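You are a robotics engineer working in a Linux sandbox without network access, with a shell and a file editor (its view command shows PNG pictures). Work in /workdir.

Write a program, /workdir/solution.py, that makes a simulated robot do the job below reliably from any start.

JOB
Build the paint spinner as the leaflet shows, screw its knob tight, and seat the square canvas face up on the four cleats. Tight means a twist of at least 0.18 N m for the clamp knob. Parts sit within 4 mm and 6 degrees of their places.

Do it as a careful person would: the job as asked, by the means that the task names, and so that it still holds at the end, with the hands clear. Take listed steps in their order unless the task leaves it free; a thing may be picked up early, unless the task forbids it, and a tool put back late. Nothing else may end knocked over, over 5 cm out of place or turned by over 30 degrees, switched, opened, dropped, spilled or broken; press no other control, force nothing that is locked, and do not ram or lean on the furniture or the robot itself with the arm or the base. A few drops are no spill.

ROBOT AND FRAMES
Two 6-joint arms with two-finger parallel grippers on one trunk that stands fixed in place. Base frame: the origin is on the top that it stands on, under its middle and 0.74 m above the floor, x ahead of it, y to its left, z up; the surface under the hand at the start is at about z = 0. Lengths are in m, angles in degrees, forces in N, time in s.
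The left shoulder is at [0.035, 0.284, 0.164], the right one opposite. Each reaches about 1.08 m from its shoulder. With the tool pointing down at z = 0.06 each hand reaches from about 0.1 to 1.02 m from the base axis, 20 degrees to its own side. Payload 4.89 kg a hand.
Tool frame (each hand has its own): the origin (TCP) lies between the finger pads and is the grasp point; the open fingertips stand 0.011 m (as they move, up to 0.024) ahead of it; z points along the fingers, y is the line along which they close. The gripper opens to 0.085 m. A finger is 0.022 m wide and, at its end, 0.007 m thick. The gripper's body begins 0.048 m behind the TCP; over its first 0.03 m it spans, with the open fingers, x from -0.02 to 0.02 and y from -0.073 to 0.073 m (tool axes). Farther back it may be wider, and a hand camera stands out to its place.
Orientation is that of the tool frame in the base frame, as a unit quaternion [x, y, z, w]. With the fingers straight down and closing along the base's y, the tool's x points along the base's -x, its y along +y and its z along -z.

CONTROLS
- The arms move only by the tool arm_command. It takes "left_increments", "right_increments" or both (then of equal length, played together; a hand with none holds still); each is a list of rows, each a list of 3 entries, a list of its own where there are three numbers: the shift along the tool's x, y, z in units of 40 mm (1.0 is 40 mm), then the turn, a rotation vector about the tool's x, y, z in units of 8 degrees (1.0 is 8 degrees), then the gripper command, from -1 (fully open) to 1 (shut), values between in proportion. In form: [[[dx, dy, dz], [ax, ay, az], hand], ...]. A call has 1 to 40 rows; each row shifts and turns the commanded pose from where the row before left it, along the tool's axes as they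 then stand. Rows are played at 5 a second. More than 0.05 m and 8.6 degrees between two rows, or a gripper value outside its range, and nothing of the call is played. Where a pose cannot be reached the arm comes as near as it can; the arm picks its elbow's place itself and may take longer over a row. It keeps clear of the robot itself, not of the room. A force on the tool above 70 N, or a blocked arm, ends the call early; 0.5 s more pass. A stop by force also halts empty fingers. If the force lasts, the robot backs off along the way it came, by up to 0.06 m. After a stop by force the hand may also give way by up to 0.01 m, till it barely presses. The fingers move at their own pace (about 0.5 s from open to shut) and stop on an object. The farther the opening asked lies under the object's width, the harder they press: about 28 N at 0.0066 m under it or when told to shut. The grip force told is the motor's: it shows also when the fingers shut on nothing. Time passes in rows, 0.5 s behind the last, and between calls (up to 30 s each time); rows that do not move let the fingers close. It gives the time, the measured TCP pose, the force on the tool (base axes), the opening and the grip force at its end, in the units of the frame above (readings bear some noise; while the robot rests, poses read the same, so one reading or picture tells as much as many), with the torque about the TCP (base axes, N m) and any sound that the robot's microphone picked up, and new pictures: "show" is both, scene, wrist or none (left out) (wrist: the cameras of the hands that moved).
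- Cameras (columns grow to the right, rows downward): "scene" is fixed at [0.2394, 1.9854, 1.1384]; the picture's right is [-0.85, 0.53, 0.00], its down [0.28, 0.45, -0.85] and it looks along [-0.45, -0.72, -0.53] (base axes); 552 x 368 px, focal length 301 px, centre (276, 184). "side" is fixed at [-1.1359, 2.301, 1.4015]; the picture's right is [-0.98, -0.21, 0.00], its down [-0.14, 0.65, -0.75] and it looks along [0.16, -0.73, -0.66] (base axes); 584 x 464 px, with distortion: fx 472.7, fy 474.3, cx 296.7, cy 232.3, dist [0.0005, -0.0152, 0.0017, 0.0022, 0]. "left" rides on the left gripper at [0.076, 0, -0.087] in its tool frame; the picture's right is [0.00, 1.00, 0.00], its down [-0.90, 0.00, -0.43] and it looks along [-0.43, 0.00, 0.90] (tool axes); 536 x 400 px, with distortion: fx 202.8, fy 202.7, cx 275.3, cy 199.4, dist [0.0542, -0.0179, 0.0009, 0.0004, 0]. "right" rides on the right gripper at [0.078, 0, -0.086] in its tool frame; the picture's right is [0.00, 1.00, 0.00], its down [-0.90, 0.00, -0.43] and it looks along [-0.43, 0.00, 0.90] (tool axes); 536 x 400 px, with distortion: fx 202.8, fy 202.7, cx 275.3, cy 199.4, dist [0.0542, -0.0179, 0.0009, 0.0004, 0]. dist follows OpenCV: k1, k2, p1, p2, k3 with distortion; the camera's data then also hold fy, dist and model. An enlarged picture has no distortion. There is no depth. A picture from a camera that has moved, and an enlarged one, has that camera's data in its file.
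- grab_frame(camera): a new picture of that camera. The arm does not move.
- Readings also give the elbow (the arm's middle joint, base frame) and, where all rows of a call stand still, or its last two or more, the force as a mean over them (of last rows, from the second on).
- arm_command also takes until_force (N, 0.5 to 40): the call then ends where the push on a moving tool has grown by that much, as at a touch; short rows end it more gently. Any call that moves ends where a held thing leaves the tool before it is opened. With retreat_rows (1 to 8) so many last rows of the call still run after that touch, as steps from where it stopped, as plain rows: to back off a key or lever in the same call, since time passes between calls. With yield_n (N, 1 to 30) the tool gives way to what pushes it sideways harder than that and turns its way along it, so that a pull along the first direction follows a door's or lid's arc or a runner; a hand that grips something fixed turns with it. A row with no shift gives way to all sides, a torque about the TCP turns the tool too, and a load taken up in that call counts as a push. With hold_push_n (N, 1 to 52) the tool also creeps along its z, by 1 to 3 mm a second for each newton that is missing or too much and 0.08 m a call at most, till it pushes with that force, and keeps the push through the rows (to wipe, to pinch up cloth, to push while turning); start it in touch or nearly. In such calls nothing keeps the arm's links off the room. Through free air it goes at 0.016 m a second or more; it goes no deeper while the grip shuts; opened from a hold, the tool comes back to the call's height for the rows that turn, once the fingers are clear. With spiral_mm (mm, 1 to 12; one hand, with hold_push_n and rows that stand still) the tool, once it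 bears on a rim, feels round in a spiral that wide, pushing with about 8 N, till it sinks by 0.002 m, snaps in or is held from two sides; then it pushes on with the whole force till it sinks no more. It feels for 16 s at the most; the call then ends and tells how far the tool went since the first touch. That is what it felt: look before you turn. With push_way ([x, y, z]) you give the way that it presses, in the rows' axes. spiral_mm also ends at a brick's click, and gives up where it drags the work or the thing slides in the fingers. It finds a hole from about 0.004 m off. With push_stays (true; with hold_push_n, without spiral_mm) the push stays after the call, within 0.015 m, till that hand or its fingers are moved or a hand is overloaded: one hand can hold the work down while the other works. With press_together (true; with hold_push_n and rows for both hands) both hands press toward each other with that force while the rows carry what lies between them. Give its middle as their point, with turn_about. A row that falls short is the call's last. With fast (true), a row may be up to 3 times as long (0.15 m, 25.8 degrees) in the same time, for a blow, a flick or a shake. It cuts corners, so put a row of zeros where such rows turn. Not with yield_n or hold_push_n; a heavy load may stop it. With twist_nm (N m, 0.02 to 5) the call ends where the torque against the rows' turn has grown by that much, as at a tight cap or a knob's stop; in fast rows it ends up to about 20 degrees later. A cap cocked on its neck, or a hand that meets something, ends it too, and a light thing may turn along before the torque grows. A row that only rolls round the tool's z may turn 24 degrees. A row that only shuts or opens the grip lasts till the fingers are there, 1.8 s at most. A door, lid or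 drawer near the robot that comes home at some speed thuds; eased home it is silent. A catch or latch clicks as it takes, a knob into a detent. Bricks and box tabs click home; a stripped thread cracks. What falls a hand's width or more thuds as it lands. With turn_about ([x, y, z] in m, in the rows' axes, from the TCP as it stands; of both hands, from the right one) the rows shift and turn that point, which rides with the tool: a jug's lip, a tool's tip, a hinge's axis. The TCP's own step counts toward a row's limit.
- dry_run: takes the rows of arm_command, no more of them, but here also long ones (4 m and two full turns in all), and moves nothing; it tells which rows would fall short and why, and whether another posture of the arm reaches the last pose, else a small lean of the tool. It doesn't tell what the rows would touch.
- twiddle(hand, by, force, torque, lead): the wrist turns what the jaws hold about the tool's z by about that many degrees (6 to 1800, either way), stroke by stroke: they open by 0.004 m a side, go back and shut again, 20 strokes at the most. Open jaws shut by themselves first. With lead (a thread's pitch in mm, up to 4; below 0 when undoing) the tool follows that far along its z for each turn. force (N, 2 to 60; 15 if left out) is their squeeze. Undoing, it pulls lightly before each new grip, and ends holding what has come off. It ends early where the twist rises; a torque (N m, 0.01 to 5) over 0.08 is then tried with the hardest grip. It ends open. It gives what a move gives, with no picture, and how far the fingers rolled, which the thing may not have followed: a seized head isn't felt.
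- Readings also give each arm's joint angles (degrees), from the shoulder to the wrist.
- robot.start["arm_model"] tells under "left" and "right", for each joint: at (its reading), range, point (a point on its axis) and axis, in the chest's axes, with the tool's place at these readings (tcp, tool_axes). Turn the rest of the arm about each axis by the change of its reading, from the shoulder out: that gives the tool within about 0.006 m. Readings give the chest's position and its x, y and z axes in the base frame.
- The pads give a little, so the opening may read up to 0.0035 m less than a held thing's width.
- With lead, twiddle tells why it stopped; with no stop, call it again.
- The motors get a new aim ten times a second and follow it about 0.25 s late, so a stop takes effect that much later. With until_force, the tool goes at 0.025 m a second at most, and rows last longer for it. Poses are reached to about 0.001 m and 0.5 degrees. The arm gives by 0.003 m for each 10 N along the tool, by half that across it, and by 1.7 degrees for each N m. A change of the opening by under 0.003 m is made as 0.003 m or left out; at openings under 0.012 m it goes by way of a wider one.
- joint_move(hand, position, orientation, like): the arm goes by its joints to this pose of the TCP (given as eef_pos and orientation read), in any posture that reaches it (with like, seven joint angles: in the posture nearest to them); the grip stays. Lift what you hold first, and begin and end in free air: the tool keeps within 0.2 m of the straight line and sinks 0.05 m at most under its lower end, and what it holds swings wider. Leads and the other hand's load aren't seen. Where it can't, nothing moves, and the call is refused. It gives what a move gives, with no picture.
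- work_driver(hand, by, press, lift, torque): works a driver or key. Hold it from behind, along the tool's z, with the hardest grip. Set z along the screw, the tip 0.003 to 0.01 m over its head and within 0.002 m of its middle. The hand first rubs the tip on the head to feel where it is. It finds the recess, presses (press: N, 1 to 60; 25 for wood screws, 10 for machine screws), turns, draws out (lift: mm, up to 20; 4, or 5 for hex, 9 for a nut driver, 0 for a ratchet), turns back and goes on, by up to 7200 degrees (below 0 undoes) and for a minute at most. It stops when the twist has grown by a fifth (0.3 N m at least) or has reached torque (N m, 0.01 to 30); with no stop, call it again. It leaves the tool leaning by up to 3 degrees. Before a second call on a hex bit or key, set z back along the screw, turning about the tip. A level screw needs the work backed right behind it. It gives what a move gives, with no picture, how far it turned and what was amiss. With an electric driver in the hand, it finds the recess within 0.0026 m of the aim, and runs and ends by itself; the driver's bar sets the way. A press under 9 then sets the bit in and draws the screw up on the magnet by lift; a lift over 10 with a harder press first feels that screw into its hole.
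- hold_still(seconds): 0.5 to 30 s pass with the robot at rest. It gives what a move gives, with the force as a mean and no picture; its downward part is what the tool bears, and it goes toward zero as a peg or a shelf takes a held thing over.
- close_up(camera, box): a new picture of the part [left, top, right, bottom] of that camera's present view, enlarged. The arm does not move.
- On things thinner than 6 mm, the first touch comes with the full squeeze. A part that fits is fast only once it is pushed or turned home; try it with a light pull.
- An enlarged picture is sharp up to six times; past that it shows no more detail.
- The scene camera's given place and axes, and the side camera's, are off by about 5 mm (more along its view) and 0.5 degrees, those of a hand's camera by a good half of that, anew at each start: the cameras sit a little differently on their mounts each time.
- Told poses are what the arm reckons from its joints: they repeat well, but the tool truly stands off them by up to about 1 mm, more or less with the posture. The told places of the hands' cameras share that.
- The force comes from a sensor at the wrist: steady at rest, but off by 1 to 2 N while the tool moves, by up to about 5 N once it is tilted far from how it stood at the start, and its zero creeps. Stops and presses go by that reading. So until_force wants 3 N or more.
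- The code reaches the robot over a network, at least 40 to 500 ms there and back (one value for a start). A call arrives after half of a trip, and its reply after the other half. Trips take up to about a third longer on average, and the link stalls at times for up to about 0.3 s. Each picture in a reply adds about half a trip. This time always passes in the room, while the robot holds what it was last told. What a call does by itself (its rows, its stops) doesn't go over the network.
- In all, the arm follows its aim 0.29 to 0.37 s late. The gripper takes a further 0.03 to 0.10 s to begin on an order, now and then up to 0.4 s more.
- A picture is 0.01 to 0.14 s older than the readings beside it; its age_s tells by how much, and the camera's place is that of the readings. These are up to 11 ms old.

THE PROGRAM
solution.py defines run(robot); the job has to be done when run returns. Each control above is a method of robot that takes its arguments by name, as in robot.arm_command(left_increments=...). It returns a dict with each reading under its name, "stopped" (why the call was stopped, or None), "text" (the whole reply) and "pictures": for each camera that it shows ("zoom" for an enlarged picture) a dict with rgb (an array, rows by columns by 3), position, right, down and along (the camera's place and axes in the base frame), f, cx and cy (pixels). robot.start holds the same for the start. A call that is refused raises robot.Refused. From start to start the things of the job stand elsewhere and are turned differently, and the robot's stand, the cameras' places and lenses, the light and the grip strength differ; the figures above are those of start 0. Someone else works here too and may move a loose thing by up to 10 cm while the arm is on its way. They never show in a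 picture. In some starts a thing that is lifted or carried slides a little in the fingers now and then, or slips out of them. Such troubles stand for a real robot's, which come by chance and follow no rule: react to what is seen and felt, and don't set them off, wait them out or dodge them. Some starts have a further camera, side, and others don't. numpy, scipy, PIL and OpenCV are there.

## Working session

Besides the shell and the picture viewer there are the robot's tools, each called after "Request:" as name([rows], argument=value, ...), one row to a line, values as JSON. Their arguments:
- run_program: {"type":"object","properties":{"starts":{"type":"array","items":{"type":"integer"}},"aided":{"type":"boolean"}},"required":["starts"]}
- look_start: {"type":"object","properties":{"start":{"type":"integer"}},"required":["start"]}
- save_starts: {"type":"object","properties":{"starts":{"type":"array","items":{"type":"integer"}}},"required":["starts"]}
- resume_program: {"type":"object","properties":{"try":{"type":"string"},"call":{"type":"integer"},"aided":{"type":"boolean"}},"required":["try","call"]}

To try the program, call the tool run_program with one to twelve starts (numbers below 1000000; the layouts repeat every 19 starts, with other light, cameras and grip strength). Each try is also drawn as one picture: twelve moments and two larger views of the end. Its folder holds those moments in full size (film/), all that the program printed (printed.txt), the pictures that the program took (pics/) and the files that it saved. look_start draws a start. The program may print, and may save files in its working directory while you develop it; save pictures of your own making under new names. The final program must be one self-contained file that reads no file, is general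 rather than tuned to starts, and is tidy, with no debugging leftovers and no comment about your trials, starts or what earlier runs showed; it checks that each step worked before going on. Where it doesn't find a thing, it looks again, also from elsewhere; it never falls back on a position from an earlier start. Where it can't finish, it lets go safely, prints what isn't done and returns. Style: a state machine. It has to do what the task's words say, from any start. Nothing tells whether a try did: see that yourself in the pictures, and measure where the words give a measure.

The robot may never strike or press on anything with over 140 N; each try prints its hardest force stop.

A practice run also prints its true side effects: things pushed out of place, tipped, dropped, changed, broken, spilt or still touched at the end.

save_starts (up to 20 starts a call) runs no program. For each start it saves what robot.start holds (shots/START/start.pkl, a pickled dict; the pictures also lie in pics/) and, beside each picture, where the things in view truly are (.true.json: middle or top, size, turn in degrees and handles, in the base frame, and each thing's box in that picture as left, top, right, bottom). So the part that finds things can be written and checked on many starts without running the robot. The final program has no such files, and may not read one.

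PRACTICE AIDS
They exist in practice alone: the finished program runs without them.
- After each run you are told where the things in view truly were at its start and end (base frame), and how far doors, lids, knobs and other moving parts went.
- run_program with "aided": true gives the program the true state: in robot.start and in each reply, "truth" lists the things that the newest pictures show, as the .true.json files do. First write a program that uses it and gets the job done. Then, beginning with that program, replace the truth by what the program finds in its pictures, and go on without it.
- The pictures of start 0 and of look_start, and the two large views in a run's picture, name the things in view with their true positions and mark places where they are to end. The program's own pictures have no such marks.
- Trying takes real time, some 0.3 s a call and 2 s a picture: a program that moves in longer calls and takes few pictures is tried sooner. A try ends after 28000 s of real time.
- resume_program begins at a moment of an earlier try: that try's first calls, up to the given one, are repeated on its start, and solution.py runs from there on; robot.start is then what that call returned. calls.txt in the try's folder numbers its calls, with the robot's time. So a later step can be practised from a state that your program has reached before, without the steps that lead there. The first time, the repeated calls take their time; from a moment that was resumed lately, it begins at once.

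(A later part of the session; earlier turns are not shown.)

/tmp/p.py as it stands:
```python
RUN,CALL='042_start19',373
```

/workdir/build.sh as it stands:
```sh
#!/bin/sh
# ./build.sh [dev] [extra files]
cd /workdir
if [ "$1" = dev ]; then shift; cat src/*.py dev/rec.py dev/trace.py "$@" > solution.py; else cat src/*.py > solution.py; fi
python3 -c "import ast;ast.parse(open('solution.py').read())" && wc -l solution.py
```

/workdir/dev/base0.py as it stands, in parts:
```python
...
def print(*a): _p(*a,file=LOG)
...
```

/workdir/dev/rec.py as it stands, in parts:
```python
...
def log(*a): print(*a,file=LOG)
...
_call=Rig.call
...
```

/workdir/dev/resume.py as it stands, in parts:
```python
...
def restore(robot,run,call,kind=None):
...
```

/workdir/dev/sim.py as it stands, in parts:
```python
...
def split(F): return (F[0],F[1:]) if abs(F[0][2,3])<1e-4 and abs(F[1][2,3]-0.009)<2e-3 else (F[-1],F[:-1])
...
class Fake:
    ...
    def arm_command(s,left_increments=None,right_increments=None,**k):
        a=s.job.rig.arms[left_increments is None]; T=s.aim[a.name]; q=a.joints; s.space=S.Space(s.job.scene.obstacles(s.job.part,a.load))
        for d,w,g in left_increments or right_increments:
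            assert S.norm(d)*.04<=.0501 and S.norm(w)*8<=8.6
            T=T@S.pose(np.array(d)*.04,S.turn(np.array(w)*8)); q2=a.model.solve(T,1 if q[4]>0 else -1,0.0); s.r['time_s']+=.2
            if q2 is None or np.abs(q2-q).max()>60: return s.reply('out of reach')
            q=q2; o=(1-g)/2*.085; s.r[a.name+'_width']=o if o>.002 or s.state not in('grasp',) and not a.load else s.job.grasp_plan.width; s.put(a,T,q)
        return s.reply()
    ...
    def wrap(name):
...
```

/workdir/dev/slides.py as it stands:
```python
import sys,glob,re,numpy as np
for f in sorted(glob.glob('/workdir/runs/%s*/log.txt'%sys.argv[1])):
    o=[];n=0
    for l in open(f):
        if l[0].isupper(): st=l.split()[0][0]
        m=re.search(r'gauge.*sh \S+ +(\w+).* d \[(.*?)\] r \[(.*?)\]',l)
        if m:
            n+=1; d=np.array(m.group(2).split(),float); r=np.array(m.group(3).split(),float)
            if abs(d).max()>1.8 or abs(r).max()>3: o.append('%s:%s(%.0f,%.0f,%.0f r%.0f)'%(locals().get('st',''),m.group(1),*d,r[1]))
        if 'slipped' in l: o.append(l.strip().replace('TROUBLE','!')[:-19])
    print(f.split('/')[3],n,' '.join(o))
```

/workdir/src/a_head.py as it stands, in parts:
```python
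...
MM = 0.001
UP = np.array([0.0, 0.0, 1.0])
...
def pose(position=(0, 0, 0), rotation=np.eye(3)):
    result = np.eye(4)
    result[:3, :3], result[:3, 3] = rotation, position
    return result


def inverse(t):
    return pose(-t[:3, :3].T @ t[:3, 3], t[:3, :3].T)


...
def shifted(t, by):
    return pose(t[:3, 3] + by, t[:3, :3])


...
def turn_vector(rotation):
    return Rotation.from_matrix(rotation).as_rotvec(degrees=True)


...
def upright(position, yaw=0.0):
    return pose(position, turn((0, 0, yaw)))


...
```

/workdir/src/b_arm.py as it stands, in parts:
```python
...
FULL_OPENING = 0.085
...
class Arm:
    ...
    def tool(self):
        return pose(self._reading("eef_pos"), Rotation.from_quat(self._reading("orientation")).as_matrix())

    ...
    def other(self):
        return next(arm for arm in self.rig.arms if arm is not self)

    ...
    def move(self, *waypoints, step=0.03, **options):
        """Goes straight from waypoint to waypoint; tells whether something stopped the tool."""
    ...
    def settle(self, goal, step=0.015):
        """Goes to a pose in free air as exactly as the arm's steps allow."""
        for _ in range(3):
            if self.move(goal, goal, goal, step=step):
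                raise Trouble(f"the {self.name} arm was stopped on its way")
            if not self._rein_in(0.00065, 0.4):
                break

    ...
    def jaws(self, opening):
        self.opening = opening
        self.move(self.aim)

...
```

```bash
cd /workdir; cat > dev/x_drop.py <<'EOF'
def play(arm,items):
    rows=[]; last=arm.aim
    for T,o in items:
        s=inverse(last)@T; last=T; rows.append([(s[:3,3]/0.04).tolist(),(turn_vector(s[:3,:3])/8).tolist(),float(1-2*o/FULL_OPENING)])
    r=_call(arm.rig,'arm_command',**{arm.name+'_increments':rows}); arm.aim=arm.tool if r['stopped'] else last; arm.opening=o
    if r['stopped']: log('stopped',r['stopped'])
def run(robot):
    job=restore(robot,RUN,CALL); arm=job.arm; arm.aim=arm.tool; arm.load=None; rng=np.random.default_rng(SEED)
    def T():
        r=_call(arm.rig,'grab_frame',camera=arm.other.name); D={t['name']:t for t in r['truth']}
        ok=all(t['centre'][2]>0.09 and t['tilt']<4 for t in r['truth'] if 'canvas' in t['name']) and D['square canvas']['centre'][2]<0.1235
        return ok,D['square canvas'],r['truth']
    seat=shifted(arm.aim,-0.004*UP); arm.settle(shifted(seat,0.001*UP),step=0.002); arm.jaws(0.027); arm.settle(seat); n=0
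    for k in range(ROUNDS):
        for _ in range(2):
            items=[]
            for _ in range(2):
                up=shifted(seat,np.r_[rng.uniform(-.7,.7,2),FALL]*MM); n+=1
                items+=[(seat,0)]*3+[(up,0)]*5+[(up,0.027)]*3+[(seat,0.027)]*4
            play(arm,items)
        ok,c,tr=T()
        if k%8==0 or not ok: log(n,ok,c['centre'],c['yaw'],arm.tool[:3,3])
        if not ok: log([(t['name'][-6:],t['centre'],t['tilt']) for t in tr if 'canvas' in t['name']]); break
        if k==0: c0=c['yaw']
        if abs(c['yaw']-c0)>3:
            piv=pose(c['centre']); R=piv@upright((0,0,0),c['yaw']-c0)@inverse(piv)@seat
            play(arm,[(R,0.027)]*4+[(R,0)]*3); arm.move(seat,step=0.0005); arm.jaws(0.027)
    log('end',n,ok)
EOF
echo "RUN,CALL,SEED,ROUNDS,FALL='042_start19',373,1,50,4" > /tmp/p.py; ./build.sh dev dev/resume.py /tmp/p.py dev/x_drop.py
```

```text
2361 solution.py
```

Request:
resume_program(try="042_start19", call=388, aided=true)

```text
start 19: the program ran to its end; ended at 1675 s after 163 calls; force stops 0; side effects: none; picture: runs/045_start19/film.png
truly, at the start (base frame, m): spinner foot middle [0.404, -0.049, 0.037], turned 136.0 degrees; thrust bearing middle [0.301, 0.145, 0.014], turned 17.0 degrees; spinner hub middle [0.239, 0.3, 0.039], turned 38.0 degrees; lower arm middle [0.484, 0.207, 0.015], turned -96.0 degrees; upper arm middle [0.405, 0.23, 0.015], turned -90.0 degrees; brass washer middle [0.245, -0.215, 0.019], turned -90.0 degrees; canvas cleat middle [0.491, -0.198, 0.033], turned 113.0 degrees; canvas cleat middle [0.381, -0.429, 0.033], turned 124.0 degrees; canvas cleat middle [0.302, -0.416, 0.021], turned 157.0 degrees; canvas cleat middle [0.387, -0.306, 0.033], turned -112.0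 degrees; square canvas middle [0.44, -0.285, 0.085], turned -90.0 degrees; spinner leaflet middle [0.63, -0.035, 0.133], turned -90.0 degrees; spinner board middle [0.355, -0.035, 0.017], turned -90.0 degrees
truly, at the end (base frame, m): spinner foot middle [0.404, -0.05, 0.037], turned 136.0 degrees; thrust bearing middle [0.404, -0.05, 0.038], turned 27.0 degrees; spinner hub middle [0.404, -0.049, 0.073], turned 65.0 degrees; lower arm middle [0.404, -0.049, 0.081], turned -24.0 degrees; upper arm middle [0.404, -0.049, 0.081], turned -116.0 degrees; brass washer middle [0.404, -0.05, 0.089], turned -32.0 degrees; canvas cleat middle [0.467, -0.077, 0.1], turned -124.0 degrees; canvas cleat middle [0.341, -0.022, 0.1], turned -162.0 degrees; canvas cleat middle [0.374, -0.112, 0.1], turned 164.0 degrees; canvas cleat middle [0.434, 0.013, 0.1], turned -63.0 degrees; square canvas middle [0.404, -0.05, 0.122], turned 20.0 degrees; clamp knob middle [0.404, -0.049, 0.099], turned -34.0 degrees; spinner board middle [0.355, -0.035, 0.017], turned -90.0 degrees; spinner leaflet middle [0.63, -0.035, 0.133], turned -90.0 degrees
```

```bash
cd /workdir; cat runs/045_start19/log.txt | cut -c1-400 | tail -20
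```

```text
  #1 hold_st right {'seconds': 0.5} [0.3785, 0.0266, 0.1261] F [0.0, -2.1, 1.1] w 0.0168  
4 True [0.404, -0.048, 0.122] 20.0 [0.3786 0.0256 0.1215]
36 True [0.404, -0.051, 0.122] 20.0 [0.3779 0.0258 0.1214]
68 True [0.405, -0.049, 0.122] 19.0 [0.3779 0.0261 0.1217]
100 True [0.405, -0.051, 0.122] 23.0 [0.3785 0.026  0.1218]
132 True [0.404, -0.051, 0.122] 21.0 [0.3785 0.0266 0.1217]
164 True [0.405, -0.05, 0.122] 19.0 [0.3783 0.0266 0.1217]
196 True [0.405, -0.051, 0.122] 20.0 [0.3781 0.0261 0.1217]
end 200 True
```

```bash
cd /workdir; cat > dev/x_drop2.py <<'EOF'
def run(robot):
    job=restore(robot,RUN,CALL); arm=job.arm; arm.aim=arm.tool; arm.load=None; rng=np.random.default_rng(SEED); t00=time.time()
    def T():
        r=_call(arm.rig,'grab_frame',camera=arm.other.name); D={t['name']:t for t in r['truth']}; c,l=D['square canvas'],D['lower arm']
        ok=all(t['centre'][2]>0.09 and t['tilt']<4 for t in r['truth'] if 'canvas' in t['name']) and c['centre'][2]<0.1235
        return ok,upright(c['centre'],c['yaw']),upright(np.r_[l['centre'][:2],0.122],c['yaw']+wrap(l['yaw']+44.5-c['yaw'],90)),r['truth']
    z0=arm.aim[2,3]-0.004
    arm.settle(shifted(arm.aim,(FALL-4)*MM*UP),step=0.001)
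    for n in range(ROUNDS):
        w=[]
        for s in (3,5):
            t0=time.time(); _call(arm.rig,'hold_still',seconds=s); w.append(round((time.time()-t0)/s,2))
        arm.jaws(0.027); ok,C,L,tr=T(); log(n,w,ok,((C-L)[:2,3]*1e3).round())
        if not ok: log([(t['name'][-6:],t['centre'],t['tilt']) for t in tr if 'canvas' in t['name']]); break
        if time.time()-t00>LIMIT: break
        seat=shifted(arm.aim,(z0-arm.aim[2,3])*UP); up=shifted(L@inverse(C)@seat,FALL*MM*UP)
        play(arm,[(seat,0.027)]*3+[(seat,0)]*3+[(up,0)]*3)
    log('end',n,ok)
EOF
echo "RUN,CALL,SEED,ROUNDS,FALL,LIMIT='042_start19',373,1,60,4,700" > /tmp/p.py; ./build.sh dev dev/resume.py /tmp/p.py dev/x_drop.py dev/x_drop2.py
```

```text
2379 solution.py
```

Request:
resume_program(try="042_start19", call=388, aided=true)

```text
start 19: the program ran to its end; ended at 1113 s after 86 calls; force stops 0; side effects: none; picture: runs/046_start19/film.png
truly, at the start (base frame, m): spinner foot middle [0.404, -0.049, 0.037], turned 136.0 degrees; thrust bearing middle [0.301, 0.145, 0.014], turned 17.0 degrees; spinner hub middle [0.239, 0.3, 0.039], turned 38.0 degrees; lower arm middle [0.484, 0.207, 0.015], turned -96.0 degrees; upper arm middle [0.405, 0.23, 0.015], turned -90.0 degrees; brass washer middle [0.245, -0.215, 0.019], turned -90.0 degrees; canvas cleat middle [0.491, -0.198, 0.033], turned 113.0 degrees; canvas cleat middle [0.381, -0.429, 0.033], turned 124.0 degrees; canvas cleat middle [0.302, -0.416, 0.021], turned 157.0 degrees; canvas cleat middle [0.387, -0.306, 0.033], turned -112.0 degrees; square canvas middle [0.44, -0.285, 0.085], turned -90.0 degrees; spinner leaflet middle [0.63, -0.035, 0.133], turned -90.0 degrees; spinner board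 middle [0.355, -0.035, 0.017], turned -90.0 degrees
truly, at the end (base frame, m): spinner foot middle [0.404, -0.049, 0.037], turned 136.0 degrees; thrust bearing middle [0.404, -0.05, 0.038], turned 27.0 degrees; spinner hub middle [0.404, -0.049, 0.073], turned 63.0 degrees; lower arm middle [0.404, -0.049, 0.081], turned -26.0 degrees; upper arm middle [0.404, -0.049, 0.081], turned -118.0 degrees; brass washer middle [0.404, -0.049, 0.089], turned -34.0 degrees; canvas cleat middle [0.342, -0.018, 0.1], turned -90.0 degrees; canvas cleat middle [0.371, -0.11, 0.1], turned -68.0 degrees; canvas cleat middle [0.436, 0.012, 0.1], turned -118.0 degrees; square canvas middle [0.404, -0.05, 0.122], turned 18.0 degrees; clamp knob middle [0.404, -0.049, 0.099], turned -37.0 degrees; spinner board middle [0.355, -0.035, 0.017], turned -90.0 degrees; spinner leaflet middle [0.63, -0.035, 0.133], turned -90.0 degrees
```

```bash
cd /workdir; cat runs/046_start19/log.txt | cut -c1-400 | tail -64 | tr '\n' '|'
```

```text
  #1 hold_st right {'seconds': 0.5} [0.3785, 0.0266, 0.1261] F [-0.1, -2.1, 0.9] w 0.0168  |0 [3.88, 3.92] True [ 1. -1.]|1 [4.47, 3.08] True [0. 1.]|2 [4.72, 4.46] True [ 0. -1.]|3 [4.52, 4.42] True [0. 0.]|4 [4.52, 4.17] True [0. 0.]|5 [4.12, 3.85] True [1. 0.]|6 [4.24, 4.28] True [-1.  1.]|7 [4.1, 2.89] True [ 1. -1.]|8 [4.17, 3.91] True [1. 0.]|9 [4.27, 3.82] True [0. 0.]|10 [4.07, 3.94] True [ 1. -1.]|11 [1.61, 1.32] True [-1.  0.]|12 [4.56, 3.59] True [0. 0.]|13 [4.3, 4.1] True [ 0. -1.]|14 [4.07, 3.76] True [1. 1.]|15 [4.28, 4.03] True [1. 0.]|16 [3.57, 2.92] True [ 0. -1.]|end 16 True|
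```

```bash
cd /workdir && ls runs/042_start19 | head -20; sed -n 384,390p runs/042_start19/calls.txt; cat runs/043_start19/calls.txt | tail -9; cat > solution.py <<'EOF'
def run(robot):
    r = robot.arm_command(right_increments=[[[0,0,0],[0,0,0],1-2*0.0268/0.085]])
    print(r['time_s'], r['right_eef_pos'], r['right_width'], [x for x in r['text'].split('\n') if not x.startswith(('left_','right_','chest','time_s'))])
    r = robot.grab_frame(camera='left')
    print([(t['name'][-6:],t['centre'],t['tilt']) for t in r['truth'] if 'canvas' in t['name']])
EOF
grep -n "^FULL_OPENING" src/*.py; python3 dev/slides.py 042 | cut -c1-250
```

```text
calls.txt
events.pkl
film
film.png
log.txt
pics
printed.txt
solution.py
start.pkl
views.pkl
384 885.1 s arm_command
385 886.9 s arm_command
386 888.6 s arm_command
387 890.3 s arm_command
388 892.0 s arm_command
389 893.2 s arm_command
390 895.3 s arm_command
388 892.0 s arm_command
389 893.1 s hold_still
390 893.2 s close_up
391 894.4 s arm_command
392 894.5 s close_up
393 896.0 s arm_command
394 896.1 s close_up
395 897.5 s arm_command
396 897.5 s close_up
src/b_arm.py:4:FULL_OPENING = 0.085
042_start19 21 
042_start20 22 I:canvas(5,1,4 r4)
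042_start21 21 
042_start22 21 I:upper(-1,2,0 r0)
042_start23 23 I:upper(0,0,3 r-2) ! carry the cleat slipped ! carry the cleat slipped I:canvas(-6,1,4 r-3)
042_start24 21 I:upper(1,0,2 r-2) I:cleat(-0,-0,4 r1)
042_start25 23 C:washer(-0,1,-5 r-1) I:canvas(1,0,-5 r-1)
042_start26 21 
042_start27 20 I:hub(6,-1,-1 r0) I:lower(-1,-0,6 r5) ! carry the canvas slipped
042_start28 23 
042_start29 21 I:canvas(-4,-0,-4 r-3)
042_start30 26 ! carry the lower arm slipped ! grasp the upper arm slipped ! grasp the washer slipped I:knob(1,-1,-2 r2) ! carry the cleat slipped ! carry the cleat slipped I:canvas(1,1,2 r-0)
```

Request:
resume_program(try="042_start19", call=388, aided=true)

```text
start 19: the program ran to its end; ended at 893 s after 2 calls; force stops 0; side effects: sp canvas is still touched; picture: runs/047_start19/film.png
truly, at the start (base frame, m): spinner foot middle [0.404, -0.049, 0.037], turned 136.0 degrees; thrust bearing middle [0.301, 0.145, 0.014], turned 17.0 degrees; spinner hub middle [0.239, 0.3, 0.039], turned 38.0 degrees; lower arm middle [0.484, 0.207, 0.015], turned -96.0 degrees; upper arm middle [0.405, 0.23, 0.015], turned -90.0 degrees; brass washer middle [0.245, -0.215, 0.019], turned -90.0 degrees; canvas cleat middle [0.491, -0.198, 0.033], turned 113.0 degrees; canvas cleat middle [0.381, -0.429, 0.033], turned 124.0 degrees; canvas cleat middle [0.302, -0.416, 0.021], turned 157.0 degrees; canvas cleat middle [0.387, -0.306, 0.033], turned -112.0 degrees; square canvas middle [0.44, -0.285, 0.085], turned -90.0 degrees; spinner leaflet middle [0.63, -0.035, 0.133], turned -90.0 degrees; spinner board middle [0.355, -0.035, 0.017], turned -90.0 degrees
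truly, at the end (base frame, m): spinner foot middle [0.404, -0.049, 0.037], turned 136.0 degrees; thrust bearing middle [0.404, -0.05, 0.038], turned 26.0 degrees; spinner hub middle [0.404, -0.049, 0.073], turned 53.0 degrees; lower arm middle [0.404, -0.049, 0.081], turned -36.0 degrees; upper arm middle [0.404, -0.049, 0.081], turned -128.0 degrees; brass washer middle [0.404, -0.05, 0.089], turned -44.0 degrees; canvas cleat middle [0.486, 0.095, 0.021], turned 3.0 degrees; canvas cleat middle [0.366, 0.08, 0.021], turned 72.0 degrees; canvas cleat middle [0.362, -0.104, 0.1], turned -78.0 degrees; canvas cleat middle [0.448, 0.006, 0.101], turned -116.0 degrees; square canvas middle [0.418, -0.044, 0.127], turned 14.0 degrees; clamp knob middle [0.404, -0.049, 0.099], turned -47.0 degrees; spinner board middle [0.355, -0.035, 0.017], turned -90.0 degrees; spinner leaflet middle [0.63, -0.035, 0.133], turned -90.0 degrees
893.2 [0.3782, 0.0262, 0.1252] 0.0273 ["right joints allow a turn about the tool's z of: [80.0, -260.0]"]
[(' cleat', [0.49, 0.087, 0.021], 80), (' cleat', [0.365, 0.076, 0.021], 80), (' cleat', [0.362, -0.104, 0.1], 0), (' cleat', [0.448, 0.006, 0.101], 7), ('canvas', [0.418, -0.044, 0.127], 5)]
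```

```bash
cd /workdir && wc -l src/*.py && cat solution.py
```

```text
   112 src/a_head.py
   239 src/b_arm.py
   123 src/c_cam.py
   246 src/d_shapes.py
   116 src/e_fit.py
   245 src/f_scene.py
   404 src/g_plan.py
   259 src/h_pilot.py
   485 src/i_job.py
  2229 total
def run(robot):
    r = robot.arm_command(right_increments=[[[0,0,0],[0,0,0],1-2*0.0268/0.085]])
    print(r['time_s'], r['right_eef_pos'], r['right_width'], [x for x in r['text'].split('\n') if not x.startswith(('left_','right_','chest','time_s'))])
    r = robot.grab_frame(camera='left')
    print([(t['name'][-6:],t['centre'],t['tilt']) for t in r['truth'] if 'canvas' in t['name']])
```

```bash
cd /workdir && cat src/i_job.py
```

```text
# ------------------------------------------------------------------------------------------- the job

class Step:
    """One step of the leaflet, with its lengths given in millimetres."""

    def __init__(self, words, shape, height, entry=0.0, fall=0.0, yaw=0.0, out=0.0):
        self.words, self.shape = words, shape
        self.seat = upright((height * UP + out * heading(yaw)) * MM, yaw)   # in the spinner's frame
        self.entry = entry * MM     # how far above its seat the part first meets the spinner
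        self.fall = fall * MM       # how far above its seat it is let go, where it must not be pressed


TIGHTENING = Step("screw the knob tight", KNOB, 82)
LEAFLET = [Step("slide the bearing onto the spindle", BEARING, 24, 32),
           Step("set the hub on the bearing", HUB, 34, 22),
           Step("lay the lower arm into the hub", LOWER_ARM, 66, 27.5),
           Step("lay the upper arm across it", UPPER_ARM, 66, 27.5, yaw=90),
           Step("put the washer on the stud", WASHER, 78, 15.5, fall=3.5),
           Step("start the knob on the stud", KNOB, 90.3, 3.2),
           TIGHTENING,
           *[Step("put in a cleat", CLEAT, 67, 11, fall=2, yaw=yaw, out=ARM_HOLES[1]) for yaw in (0, 180, 90, 270)],
           Step("seat the canvas", CANVAS, 104.6, 10.5, fall=2.5, yaw=45)]
KNOB_TORQUE = 0.3                   # N m, well over the 0.18 that count as tight
KNOB_TRAVEL = 10 * MM               # the fingers follow the knob down no farther than this
LIGHT_TOUCH = 1.3                   # N; a cross that springs back from much more throws its cleats out
PIN_AIMS = ((0.5, 0), (1, 1), (1, -1))      # mm outward and along; a pin sticks most on its hole's inner rim
NUDGES = ((0, 0, 0), (0, 1, 0), (0, -1, 0), (1, 0, 0), (-1, 0, 0), (0, 0, 2), (0, 0, -2),    # mm, mm, degrees
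          (1, 1, 0), (-1, 1, 0), (-1, -1, 0), (1, -1, 0))
MOST_TROUBLES = 12                  # at one step
MOST_FUMBLES = 3                    # in one grip, before the part is laid down and taken anew


class State(enum.Enum):
    START = enum.auto()
    CALIBRATE = enum.auto()
    SURVEY = enum.auto()
    DECIDE = enum.auto()
    PLAN = enum.auto()
    APPROACH = enum.auto()
    GRASP = enum.auto()
    SET_ASIDE = enum.auto()
    CARRY = enum.auto()
    INSERT = enum.auto()
    CHECK = enum.auto()
    TIGHTEN = enum.auto()
    UNCOVER = enum.auto()
    AUDIT = enum.auto()
    RECOVER = enum.auto()
    FINISH = enum.auto()
    GIVE_UP = enum.auto()
    END = enum.auto()


class Job:
    """The state machine: each state is the method of its name, which gives the next state."""

    def __init__(self, robot):
        self.rig, self.scene = Rig(robot), Scene()
        self.pilot = Pilot(self.scene)
        self.lookout = Lookout(self.rig, self.scene, self.pilot)
        self.uncalibrated = list(self.rig.arms)
        self.views = []             # wide views that have not yet been searched for the parts
        self.done = set()           # the steps of the leaflet that have been seen to be done
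        self.in_doubt = False       # whether the spinner may have changed since it was last seen
        self.troubles = collections.Counter()   # for each count of steps done
        self.fumbles = 0
        self.shunned = []           # the grasps that have been tried at this step
        self.moved = set()          # the parts that have been laid down elsewhere
        self.detour = False         # whether the part must first be laid down in a freer place
        self.step = self.part = self.origin = self.arm = self.grasp_plan = self.pick = self.put = None

    def run(self):
        state = State.START
        while state is not State.END:
            try:
                state = getattr(self, state.name.lower())()
            except Trouble as trouble:
                print(f"{state.name}: {trouble}")
                state = State.RECOVER

    # What the states share

    @property
    def to_do(self):
        return [step for step in LEAFLET if step not in self.done]

    @property
    def shape(self):
        """The shape of the part that is due, or of the last one."""
        return (self.to_do + LEAFLET[-1:])[0].shape

    @property
    def open_steps(self):
        """The steps that this part can do; a cleat may take any free hole."""
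        return [step for step in self.to_do if step.shape is self.shape and step is not TIGHTENING]

    @property
    def candidates(self):
        return [part for part in self.scene.known(*self.scene.seats) if part.shape is self.shape]

    @property
    def holding(self):
        return any(arm.load for arm in self.rig.arms)

    @property
    def rise(self):
        return {CANVAS: 0.04, CLEAT: 0.032}.get(self.part.shape, 0.07)

    @property
    def watcher(self):
        """The hand whose camera guides the part; its own would see the canvas only edge on."""
        return self.arm.other if self.part.shape is CANVAS else self.arm

    def goals(self, steps):
        """The poses in which the part may be let go."""
        return [self.scene.spinner @ step.seat @ upright(step.fall * UP, yaw)
                for step in steps for yaw in range(0, 360, step.shape.symmetry or 15)]

    def spare_places(self, as_it_is):
        """Poses in which the part can be laid down, in its present attitude or in the one that suits it best."""
        part, axis = self.part, self.part.pose[:3, 2]
        if part.shape is CANVAS:
            return []
        rest = turn(80 * unit(np.cross(UP, axis + (1e-6, 0, 0)))) @ UP if part.shape is CLEAT else UP
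        attitude = swing(axis, axis if as_it_is else rest) @ part.pose[:3, :3]
        return [shifted(place, 0.002 * UP) for place in self.scene.spare_places(part, attitude)]

    def canvas_routes(self):
        """The routes that bring the canvas over the spinner and the other hand to where it can watch."""
        for post in Planner(self.scene, self.part).watch_posts(self.put)[:4]:
            routes = self.pilot.routes_for_both(self.put.hover, post)
            if routes:
                return routes
        self.shunned.append((self.arm, self.put.there.tool))
        raise Trouble("there is no free way to the spinner for both hands")

    def let_go(self, opening):
        arm = self.arm
        arm.load = None
        arm.jaws(opening)
        sideways = self.part.shape is CANVAS and tilt_of(self.part.pose) < 45
        out = arm.aim @ pose(-SIDEWAYS_EXIT * sideways * UP)
        arm.glide(out, out, shifted(out, (0.04 if sideways else 0.07) * UP), step=0.015)

    def verify(self, arm, part, step):
        """Looks whether the part sits as the step asks, and if so counts the step as done."""
        if self.lookout.is_seated(arm, part, step.seat):
            self.scene.build_in(part, step.seat)
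            self.done.add(step)
        return step in self.done

    def strike_off(self, part):
        """Counts the part as not built in."""
        seat = self.scene.seats.pop(part, None)
        self.done -= {step for step in LEAFLET if step.seat is seat}

    # The states

    def start(self):
        for arm in self.rig.arms:
            arm.glide(self.lookout.overhead(arm), step=0.04)
        return State.DECIDE

    def decide(self):
        if self.uncalibrated:
            return State.CALIBRATE
        if self.scene.lost:
            return State.SURVEY
        if self.holding and (self.detour or self.fumbles >= MOST_FUMBLES or self.part.shape is not self.shape):
            return State.SET_ASIDE
        if self.in_doubt:
            return State.AUDIT
        if self.holding:
            return State.CARRY
        if not self.to_do:
            return State.FINISH
        if self.scene.covered:
            return State.UNCOVER
        if self.to_do[0] is TIGHTENING:
            return State.TIGHTEN
        return State.PLAN if self.candidates else State.SURVEY

    def calibrate(self):
        scene = self.scene
        self.views = self.lookout.sweep(LOOKOUTS + FURTHER_LOOKOUTS * bool(self.troubles))
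        scene.find_board(self.views)
        scene.find(self.views, [scene.foot, scene.canvas])
        if scene.foot.pose is None:
            raise Trouble("the foot was not found")
        self.pilot.choose_parks(self.rig.arms)
        while self.uncalibrated:
            self.lookout.calibrate(self.uncalibrated[0])
            self.uncalibrated.pop(0)
        scene.find_board(self.views)
        return State.SURVEY

    def survey(self):
        scene, held = self.scene, [arm.load for arm in self.rig.arms]
        self.in_doubt |= scene.lost
        views, self.views = self.views or self.lookout.sweep(LOOKOUTS), []
        if not scene.take_stock(views, held):
            self.in_doubt |= not scene.take_stock(views + self.lookout.sweep(FURTHER_LOOKOUTS), held)
        scene.lost = False
        if self.open_steps and not self.candidates:
            raise Trouble(f"the {self.shape.name} was not found")
        return State.DECIDE

    def plan(self):
        scene = self.scene
        if self.shape is HUB:
            scene.place_spinner(upright(scene.spinner[:3, 3], scene.freest_yaw()))
        for way, dearest in (("direct", 6), ("direct", 11), ("aside", 20), ("direct", np.inf), ("pinch", np.inf)):
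            for self.part in sorted(self.candidates, key=lambda part: tilt_of(part.pose) > 45):
                if way == "aside" and self.part in self.moved:
                    continue
                self.detour = way != "direct"
                goals = self.spare_places(as_it_is=way == "pinch") if self.detour else self.goals(self.open_steps)
                choice = pinches(self.part) if way == "pinch" else grasps(self.part)
                plan = Planner(scene, self.part, self.shunned).transfer(choice, goals, self.rise, dearest)
                if plan:
                    self.grasp_plan, self.pick, self.put = plan
                    self.arm = self.pick.there.arm
                    self.shunned.append((self.arm, self.pick.there.tool))
                    return State.APPROACH
        self.part.pose = None
        raise Trouble(f"there is no way to take hold of the {self.part.name}")

    def approach(self):
        arm, pick = self.arm, self.pick
        if self.watcher is not arm:
            self.lookout.locate(self.lookout.overlook(Planner(self.scene, self.part).watch_posts(self.put)))
        arm.jaws(pick.opening)
        if not self.pilot.go(pick.hover, (pick.there, self.put.hover, self.put.there)):
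            self.pilot.travel(pick.hover, pick.there)
        if not self.lookout.inspect(arm, self.part):
            raise Trouble(f"the {self.part.name} is not where it was")
        if not is_near(pick.there.tool, self.part.pose @ self.grasp_plan.tool, 0.004, 7):
            self.shunned.pop()
            raise Trouble(f"the {self.part.name} lies otherwise than it seemed to")
        if self.watcher is not arm:
            with arm.as_if_holding(self.part, inverse(self.grasp_plan.tool)):
                self.canvas_routes()
        return State.GRASP

    def grasp(self):
        arm, part, pick = self.arm, self.part, self.pick
        there = part.pose @ self.grasp_plan.tool
        hover = shifted(there, pick.hover.tool[:3, 3] - pick.there.tool[:3, 3])
        arm.settle(hover)
        if arm.move(there, step=0.004, until_force=5) and norm(arm.tool[:3, 3] - there[:3, 3]) > 0.002:
            arm.glide(hover, step=0.015)
            raise Trouble(f"the fingers met something on their way to the {part.name}")
        arm.jaws(0.0)
        if abs(arm.width + 0.001 - self.grasp_plan.width) > self.grasp_plan.leeway:
            arm.jaws(pick.opening)
            arm.glide(hover, step=0.015)
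            raise Trouble(f"the fingers did not close on the {part.name} as they should")
        arm.load, arm.grip, self.fumbles = part, inverse(arm.tool) @ part.pose, 0
        self.origin, lifted = (self.origin, self.put.hover.tool) if self.scene.covered else (part.pose, hover)
        if arm.move(shifted(there, 0.014 * UP), lifted, step=0.005, until_force=12):
            arm.move(there, step=0.005, until_force=12)
            arm.load = None
            arm.jaws(pick.opening)
            arm.glide(hover, step=0.015)
            raise Trouble(f"the {part.name} is caught on something")
        return State.DECIDE

    def set_aside(self):
        arm, part, planner = self.arm, self.part, Planner(self.scene, self.part)
        choices = [self.spare_places(as_it_is) for as_it_is in (self.grasp_plan.leeway > 0.003, True)]
        for goals in filter(None, choices + [[shifted(self.origin, 0.002 * UP)]]):
            put = planner.put(arm, arm.grip, arm.width, goals, self.rise)
            if put and self.pilot.go(put.hover, [put.there]):
                if part.shape is CANVAS and not self.feel_in(shifted(goals[0], 0.017 * UP)):
                    arm.glide(put.hover.tool, step=0.015)
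                    break
                arm.move(shifted(arm.aim, (put.there.tool[2, 3] - 0.006 - arm.aim[2, 3]) * UP), step=0.003, until_force=4)
                self.let_go(put.opening)
                part.pose = self.scene.resting(part.shape, part.pose[:3, :3], part.middle)
                self.moved.add(part)
                return State.RECOVER
        raise Trouble(f"there is no place to lay the {part.name} down")

    def carry(self):
        arm, planner = self.arm, Planner(self.scene, self.part, self.shunned)
        if self.watcher is arm:
            self.lookout.gauge(arm, arm)
        self.put = planner.put(arm, arm.grip, arm.width, self.goals(self.open_steps), self.rise)
        if not self.put:
            return State.SET_ASIDE
        if self.watcher is arm:
            self.pilot.travel(self.put.hover, self.put.there)
        else:
            self.pilot.follow(self.canvas_routes())
        return State.INSERT

    def insert(self):
        scene, arm, part, before = self.scene, self.arm, self.part, self.scene.spinner
        self.lookout.locate(self.watcher)
        if scene.covered and is_near(before, scene.spinner, 0.003, 3):
            scene.place_spinner(before)     # what was measured with the whole cross in view is more exact
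        self.lookout.gauge(arm, self.watcher)
        step = self.step = min(self.open_steps, key=lambda step: norm((scene.spinner @ step.seat - part.pose)[:2, 3]))
        goal = most_like(part.shape, self.goals([step])[0], part.pose)
        if angle_between(part.pose[:3, 2], UP) > 8:
            raise Trouble(f"the {part.name} has turned in the fingers")
        if part.shape is CLEAT:
            aside = (scene.spinner @ step.seat)[:3, :2] @ PIN_AIMS[self.fumbles % len(PIN_AIMS)] * MM
            goal = shifted(self.lookout.find_hole(arm, goal), aside)
        there = goal @ inverse(arm.grip)
        arm.settle(shifted(there, (step.entry - step.fall + 0.003) * UP))
        self.in_doubt = True
        home = self.ease_in(there) if part.shape in (CLEAT, CANVAS) else self.feel_in(goal)
        if not home:
            self.in_doubt = part.shape is CANVAS
            arm.glide(shifted(arm.aim, step.entry * UP), step=0.002)
            arm.glide(shifted(there, self.rise * UP), step=0.015)
            raise Trouble(f"the {part.name} did not go onto its seat")
        self.let_go(self.put.opening)
        return State.CHECK

    def feel_in(self, goal):
        """Lowers the held part till it bears, nudging it where it catches; tells whether it got home."""
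        arm, frame = self.arm, upright(goal[:3, 3], yaw_of(goal))
        for x, y, spin in NUDGES:
            there = frame @ upright((x * MM, y * MM, 0), spin) @ inverse(frame) @ goal @ inverse(arm.grip)
            level = shifted(there, UP * (arm.aim[2, 3] - there[2, 3]))
            arm.move(level)
            arm.move(there, step=0.002, until_force=9, yield_n=1.5)
            if arm.tool[2, 3] - there[2, 3] < 0.0015:
                return True
        return False

    def ease_in(self, there):
        """Lowers the held part bit by bit, as the springy cross must not be loaded; tells whether it got home."""
        arm = self.arm
        pushes = [arm.feel(arm.aim)[2]] * 3
        for _ in range(round((arm.tool[2, 3] - there[2, 3]) / MM)):
            pushes.append(arm.feel(shifted(arm.aim, -MM * UP))[2])
            if pushes[-1] - np.mean(pushes[-5:-2]) > LIGHT_TOUCH:
                return False
        return True

    def check(self):
        if self.part.shape is not CANVAS:
            self.lookout.locate(self.watcher)
        if not self.verify(self.watcher, self.part, self.step):
            raise Trouble(f"the {self.part.name} does not sit in its place")
        self.shunned = []
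        self.in_doubt = self.shape is CANVAS    # the cleats are counted over before and after it goes on
        return State.DECIDE

    def tighten(self):
        scene = self.scene
        for worker, helper in Planner(scene, None).stations()[:6]:
            for reach in (worker, helper):
                reach.there.arm.jaws(reach.opening)
            if self.pilot.follow(self.pilot.routes_for_both(worker.hover, helper.hover)):
                break
        else:
            raise Trouble("there is no room for both hands at the spinner")
        arm, before = worker.there.arm, scene.spinner
        self.lookout.locate(arm)
        change = scene.spinner @ inverse(before)
        self.in_doubt = True
        try:
            arm.other.settle(change @ helper.hover.tool)
            if arm.other.move(change @ helper.there.tool, step=0.004, until_force=4):
                raise Trouble("the hand that is to hold the cross met something")
            arm.other.jaws(0.028)
            arm.settle(change @ worker.there.tool)
            tight = self.screw(arm)
        finally:
            for reach in (worker, helper):
                hand = reach.there.arm
                hand.jaws(reach.opening)
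                hand.glide(shifted(hand.aim, reach.hover.tool[:3, 3] - reach.there.tool[:3, 3]), step=0.015)
        self.lookout.locate(arm)
        if not (tight and self.verify(arm, scene.knob, TIGHTENING)):
            raise Trouble("the knob is not screwed down tight")
        self.in_doubt = False
        return State.DECIDE

    def screw(self, arm):
        """Turns the knob down, stroke by stroke; tells whether the twist rose to the torque wanted."""
        lowest = arm.tool[2, 3] - KNOB_TRAVEL
        for _ in range(5):
            angle = float(np.clip(360 * (arm.tool[2, 3] - lowest) / (THREAD_PITCH * MM), 30, 1800))
            reply = self.rig.call("twiddle", hand=arm.name, by=angle, lead=THREAD_PITCH, torque=KNOB_TORQUE)
            arm.aim, arm.opening = arm.tool, arm.width
            if "torque asked for" in (reply["stopped"] or ""):
                return True
        return False

    def uncover(self):
        """Gets ready to take the canvas back to its rack, by playing its way from there backwards."""
        scene, canvas = self.scene, self.scene.canvas
        places = [canvas.pose @ upright((0, 0, 0), yaw) for yaw in range(0, 360, 90)]
        self.part, self.detour, self.in_doubt = canvas, True, True
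        canvas.pose = self.origin
        planner = Planner(scene, canvas, self.shunned)
        plan = planner.transfer(grasps(canvas), places, self.rise, np.inf)
        canvas.pose = places[0]
        if not plan:
            raise Trouble("there is no way to take the canvas off")
        self.grasp_plan, _, self.put = plan
        self.arm, away = self.put.there.arm, planner.beside(self.put)
        self.pick, canvas.pose = self.put._replace(hover=away.there), self.put.there.tool @ inverse(self.grasp_plan.tool)
        self.shunned.append((self.arm, self.put.there.tool))
        self.arm.jaws(self.put.opening)
        self.pilot.travel(away.hover, away.there, self.put.there, self.put.hover)
        return State.GRASP

    def audit(self):
        """Looks the spinner over, for the part that is due and for the cleats."""
        scene, shape = self.scene, CLEAT if self.shape is CANVAS else self.shape
        arm = self.lookout.overlook(Planner(scene, None).overlooks[self.troubles[len(self.done)]::3])
        if shape is CLEAT:
            self.count_over(arm, CANVAS)
        self.lookout.locate(arm, *[Thing(shape, scene.spinner @ step.seat) for step in self.to_do if step.shape is shape])
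        if scene.covered:
            for cleat in self.lookout.missing_cleats():
                self.strike_off(cleat)
                cleat.pose = None
            if self.to_do:
                self.strike_off(scene.canvas)
        else:
            self.count_over(arm, shape)
        self.in_doubt = False
        return State.DECIDE

    def count_over(self, arm, shape):
        """Forgets which parts of this shape are built in, and finds it out anew."""
        scene = self.scene
        steps = [step for step in LEAFLET if step.shape is shape and step is not TIGHTENING]
        seats = [(scene.spinner @ step.seat)[:3, 3] for step in steps]
        parts = [part for part in scene.parts if part.shape is shape and part is not arm.other.load
                 and (part.pose is None or cdist([part.pose[:3, 3]], seats).min() < 0.035)]
        for part in parts:
            self.strike_off(part)
            part.pose = None
        for step in steps:
            unplaced = [part for part in parts if part.pose is None]
            if unplaced:
                self.verify(arm, unplaced[0], step)

    def recover(self):
        self.troubles[len(self.done)] += 1
        self.fumbles += 1
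        if self.troubles[len(self.done)] > MOST_TROUBLES:
            return State.GIVE_UP
        if self.holding:
            self.rig.call("hold_still", seconds=1.0)
            if self.arm.width < 0.004:
                self.arm.load = self.part.pose = None
                self.in_doubt = True
        if self.arm:
            self.pilot.make_way(self.arm.other, Posture.of(self.arm).spheres, 0.04)
        return State.DECIDE

    def finish(self):
        for arm in self.rig.arms:
            self.pilot.park(arm)
        print("The spinner is built, its knob is tight and the canvas is seated.")
        return State.END

    def give_up(self):
        with contextlib.suppress(Trouble):
            if self.holding:
                self.set_aside()
        with contextlib.suppress(Trouble):
            if self.holding:
                self.arm.move(shifted(self.arm.aim, -self.arm.aim[2, 3] * UP), step=0.005, until_force=4)
                self.let_go(self.arm.width + 0.01)
        for arm in self.rig.arms:
            with contextlib.suppress(Trouble):
                self.pilot.park(arm)
        print("Not done:", "; ".join(step.words for step in self.to_do))
        return State.END


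def run(robot):
    Job(robot).run()
```

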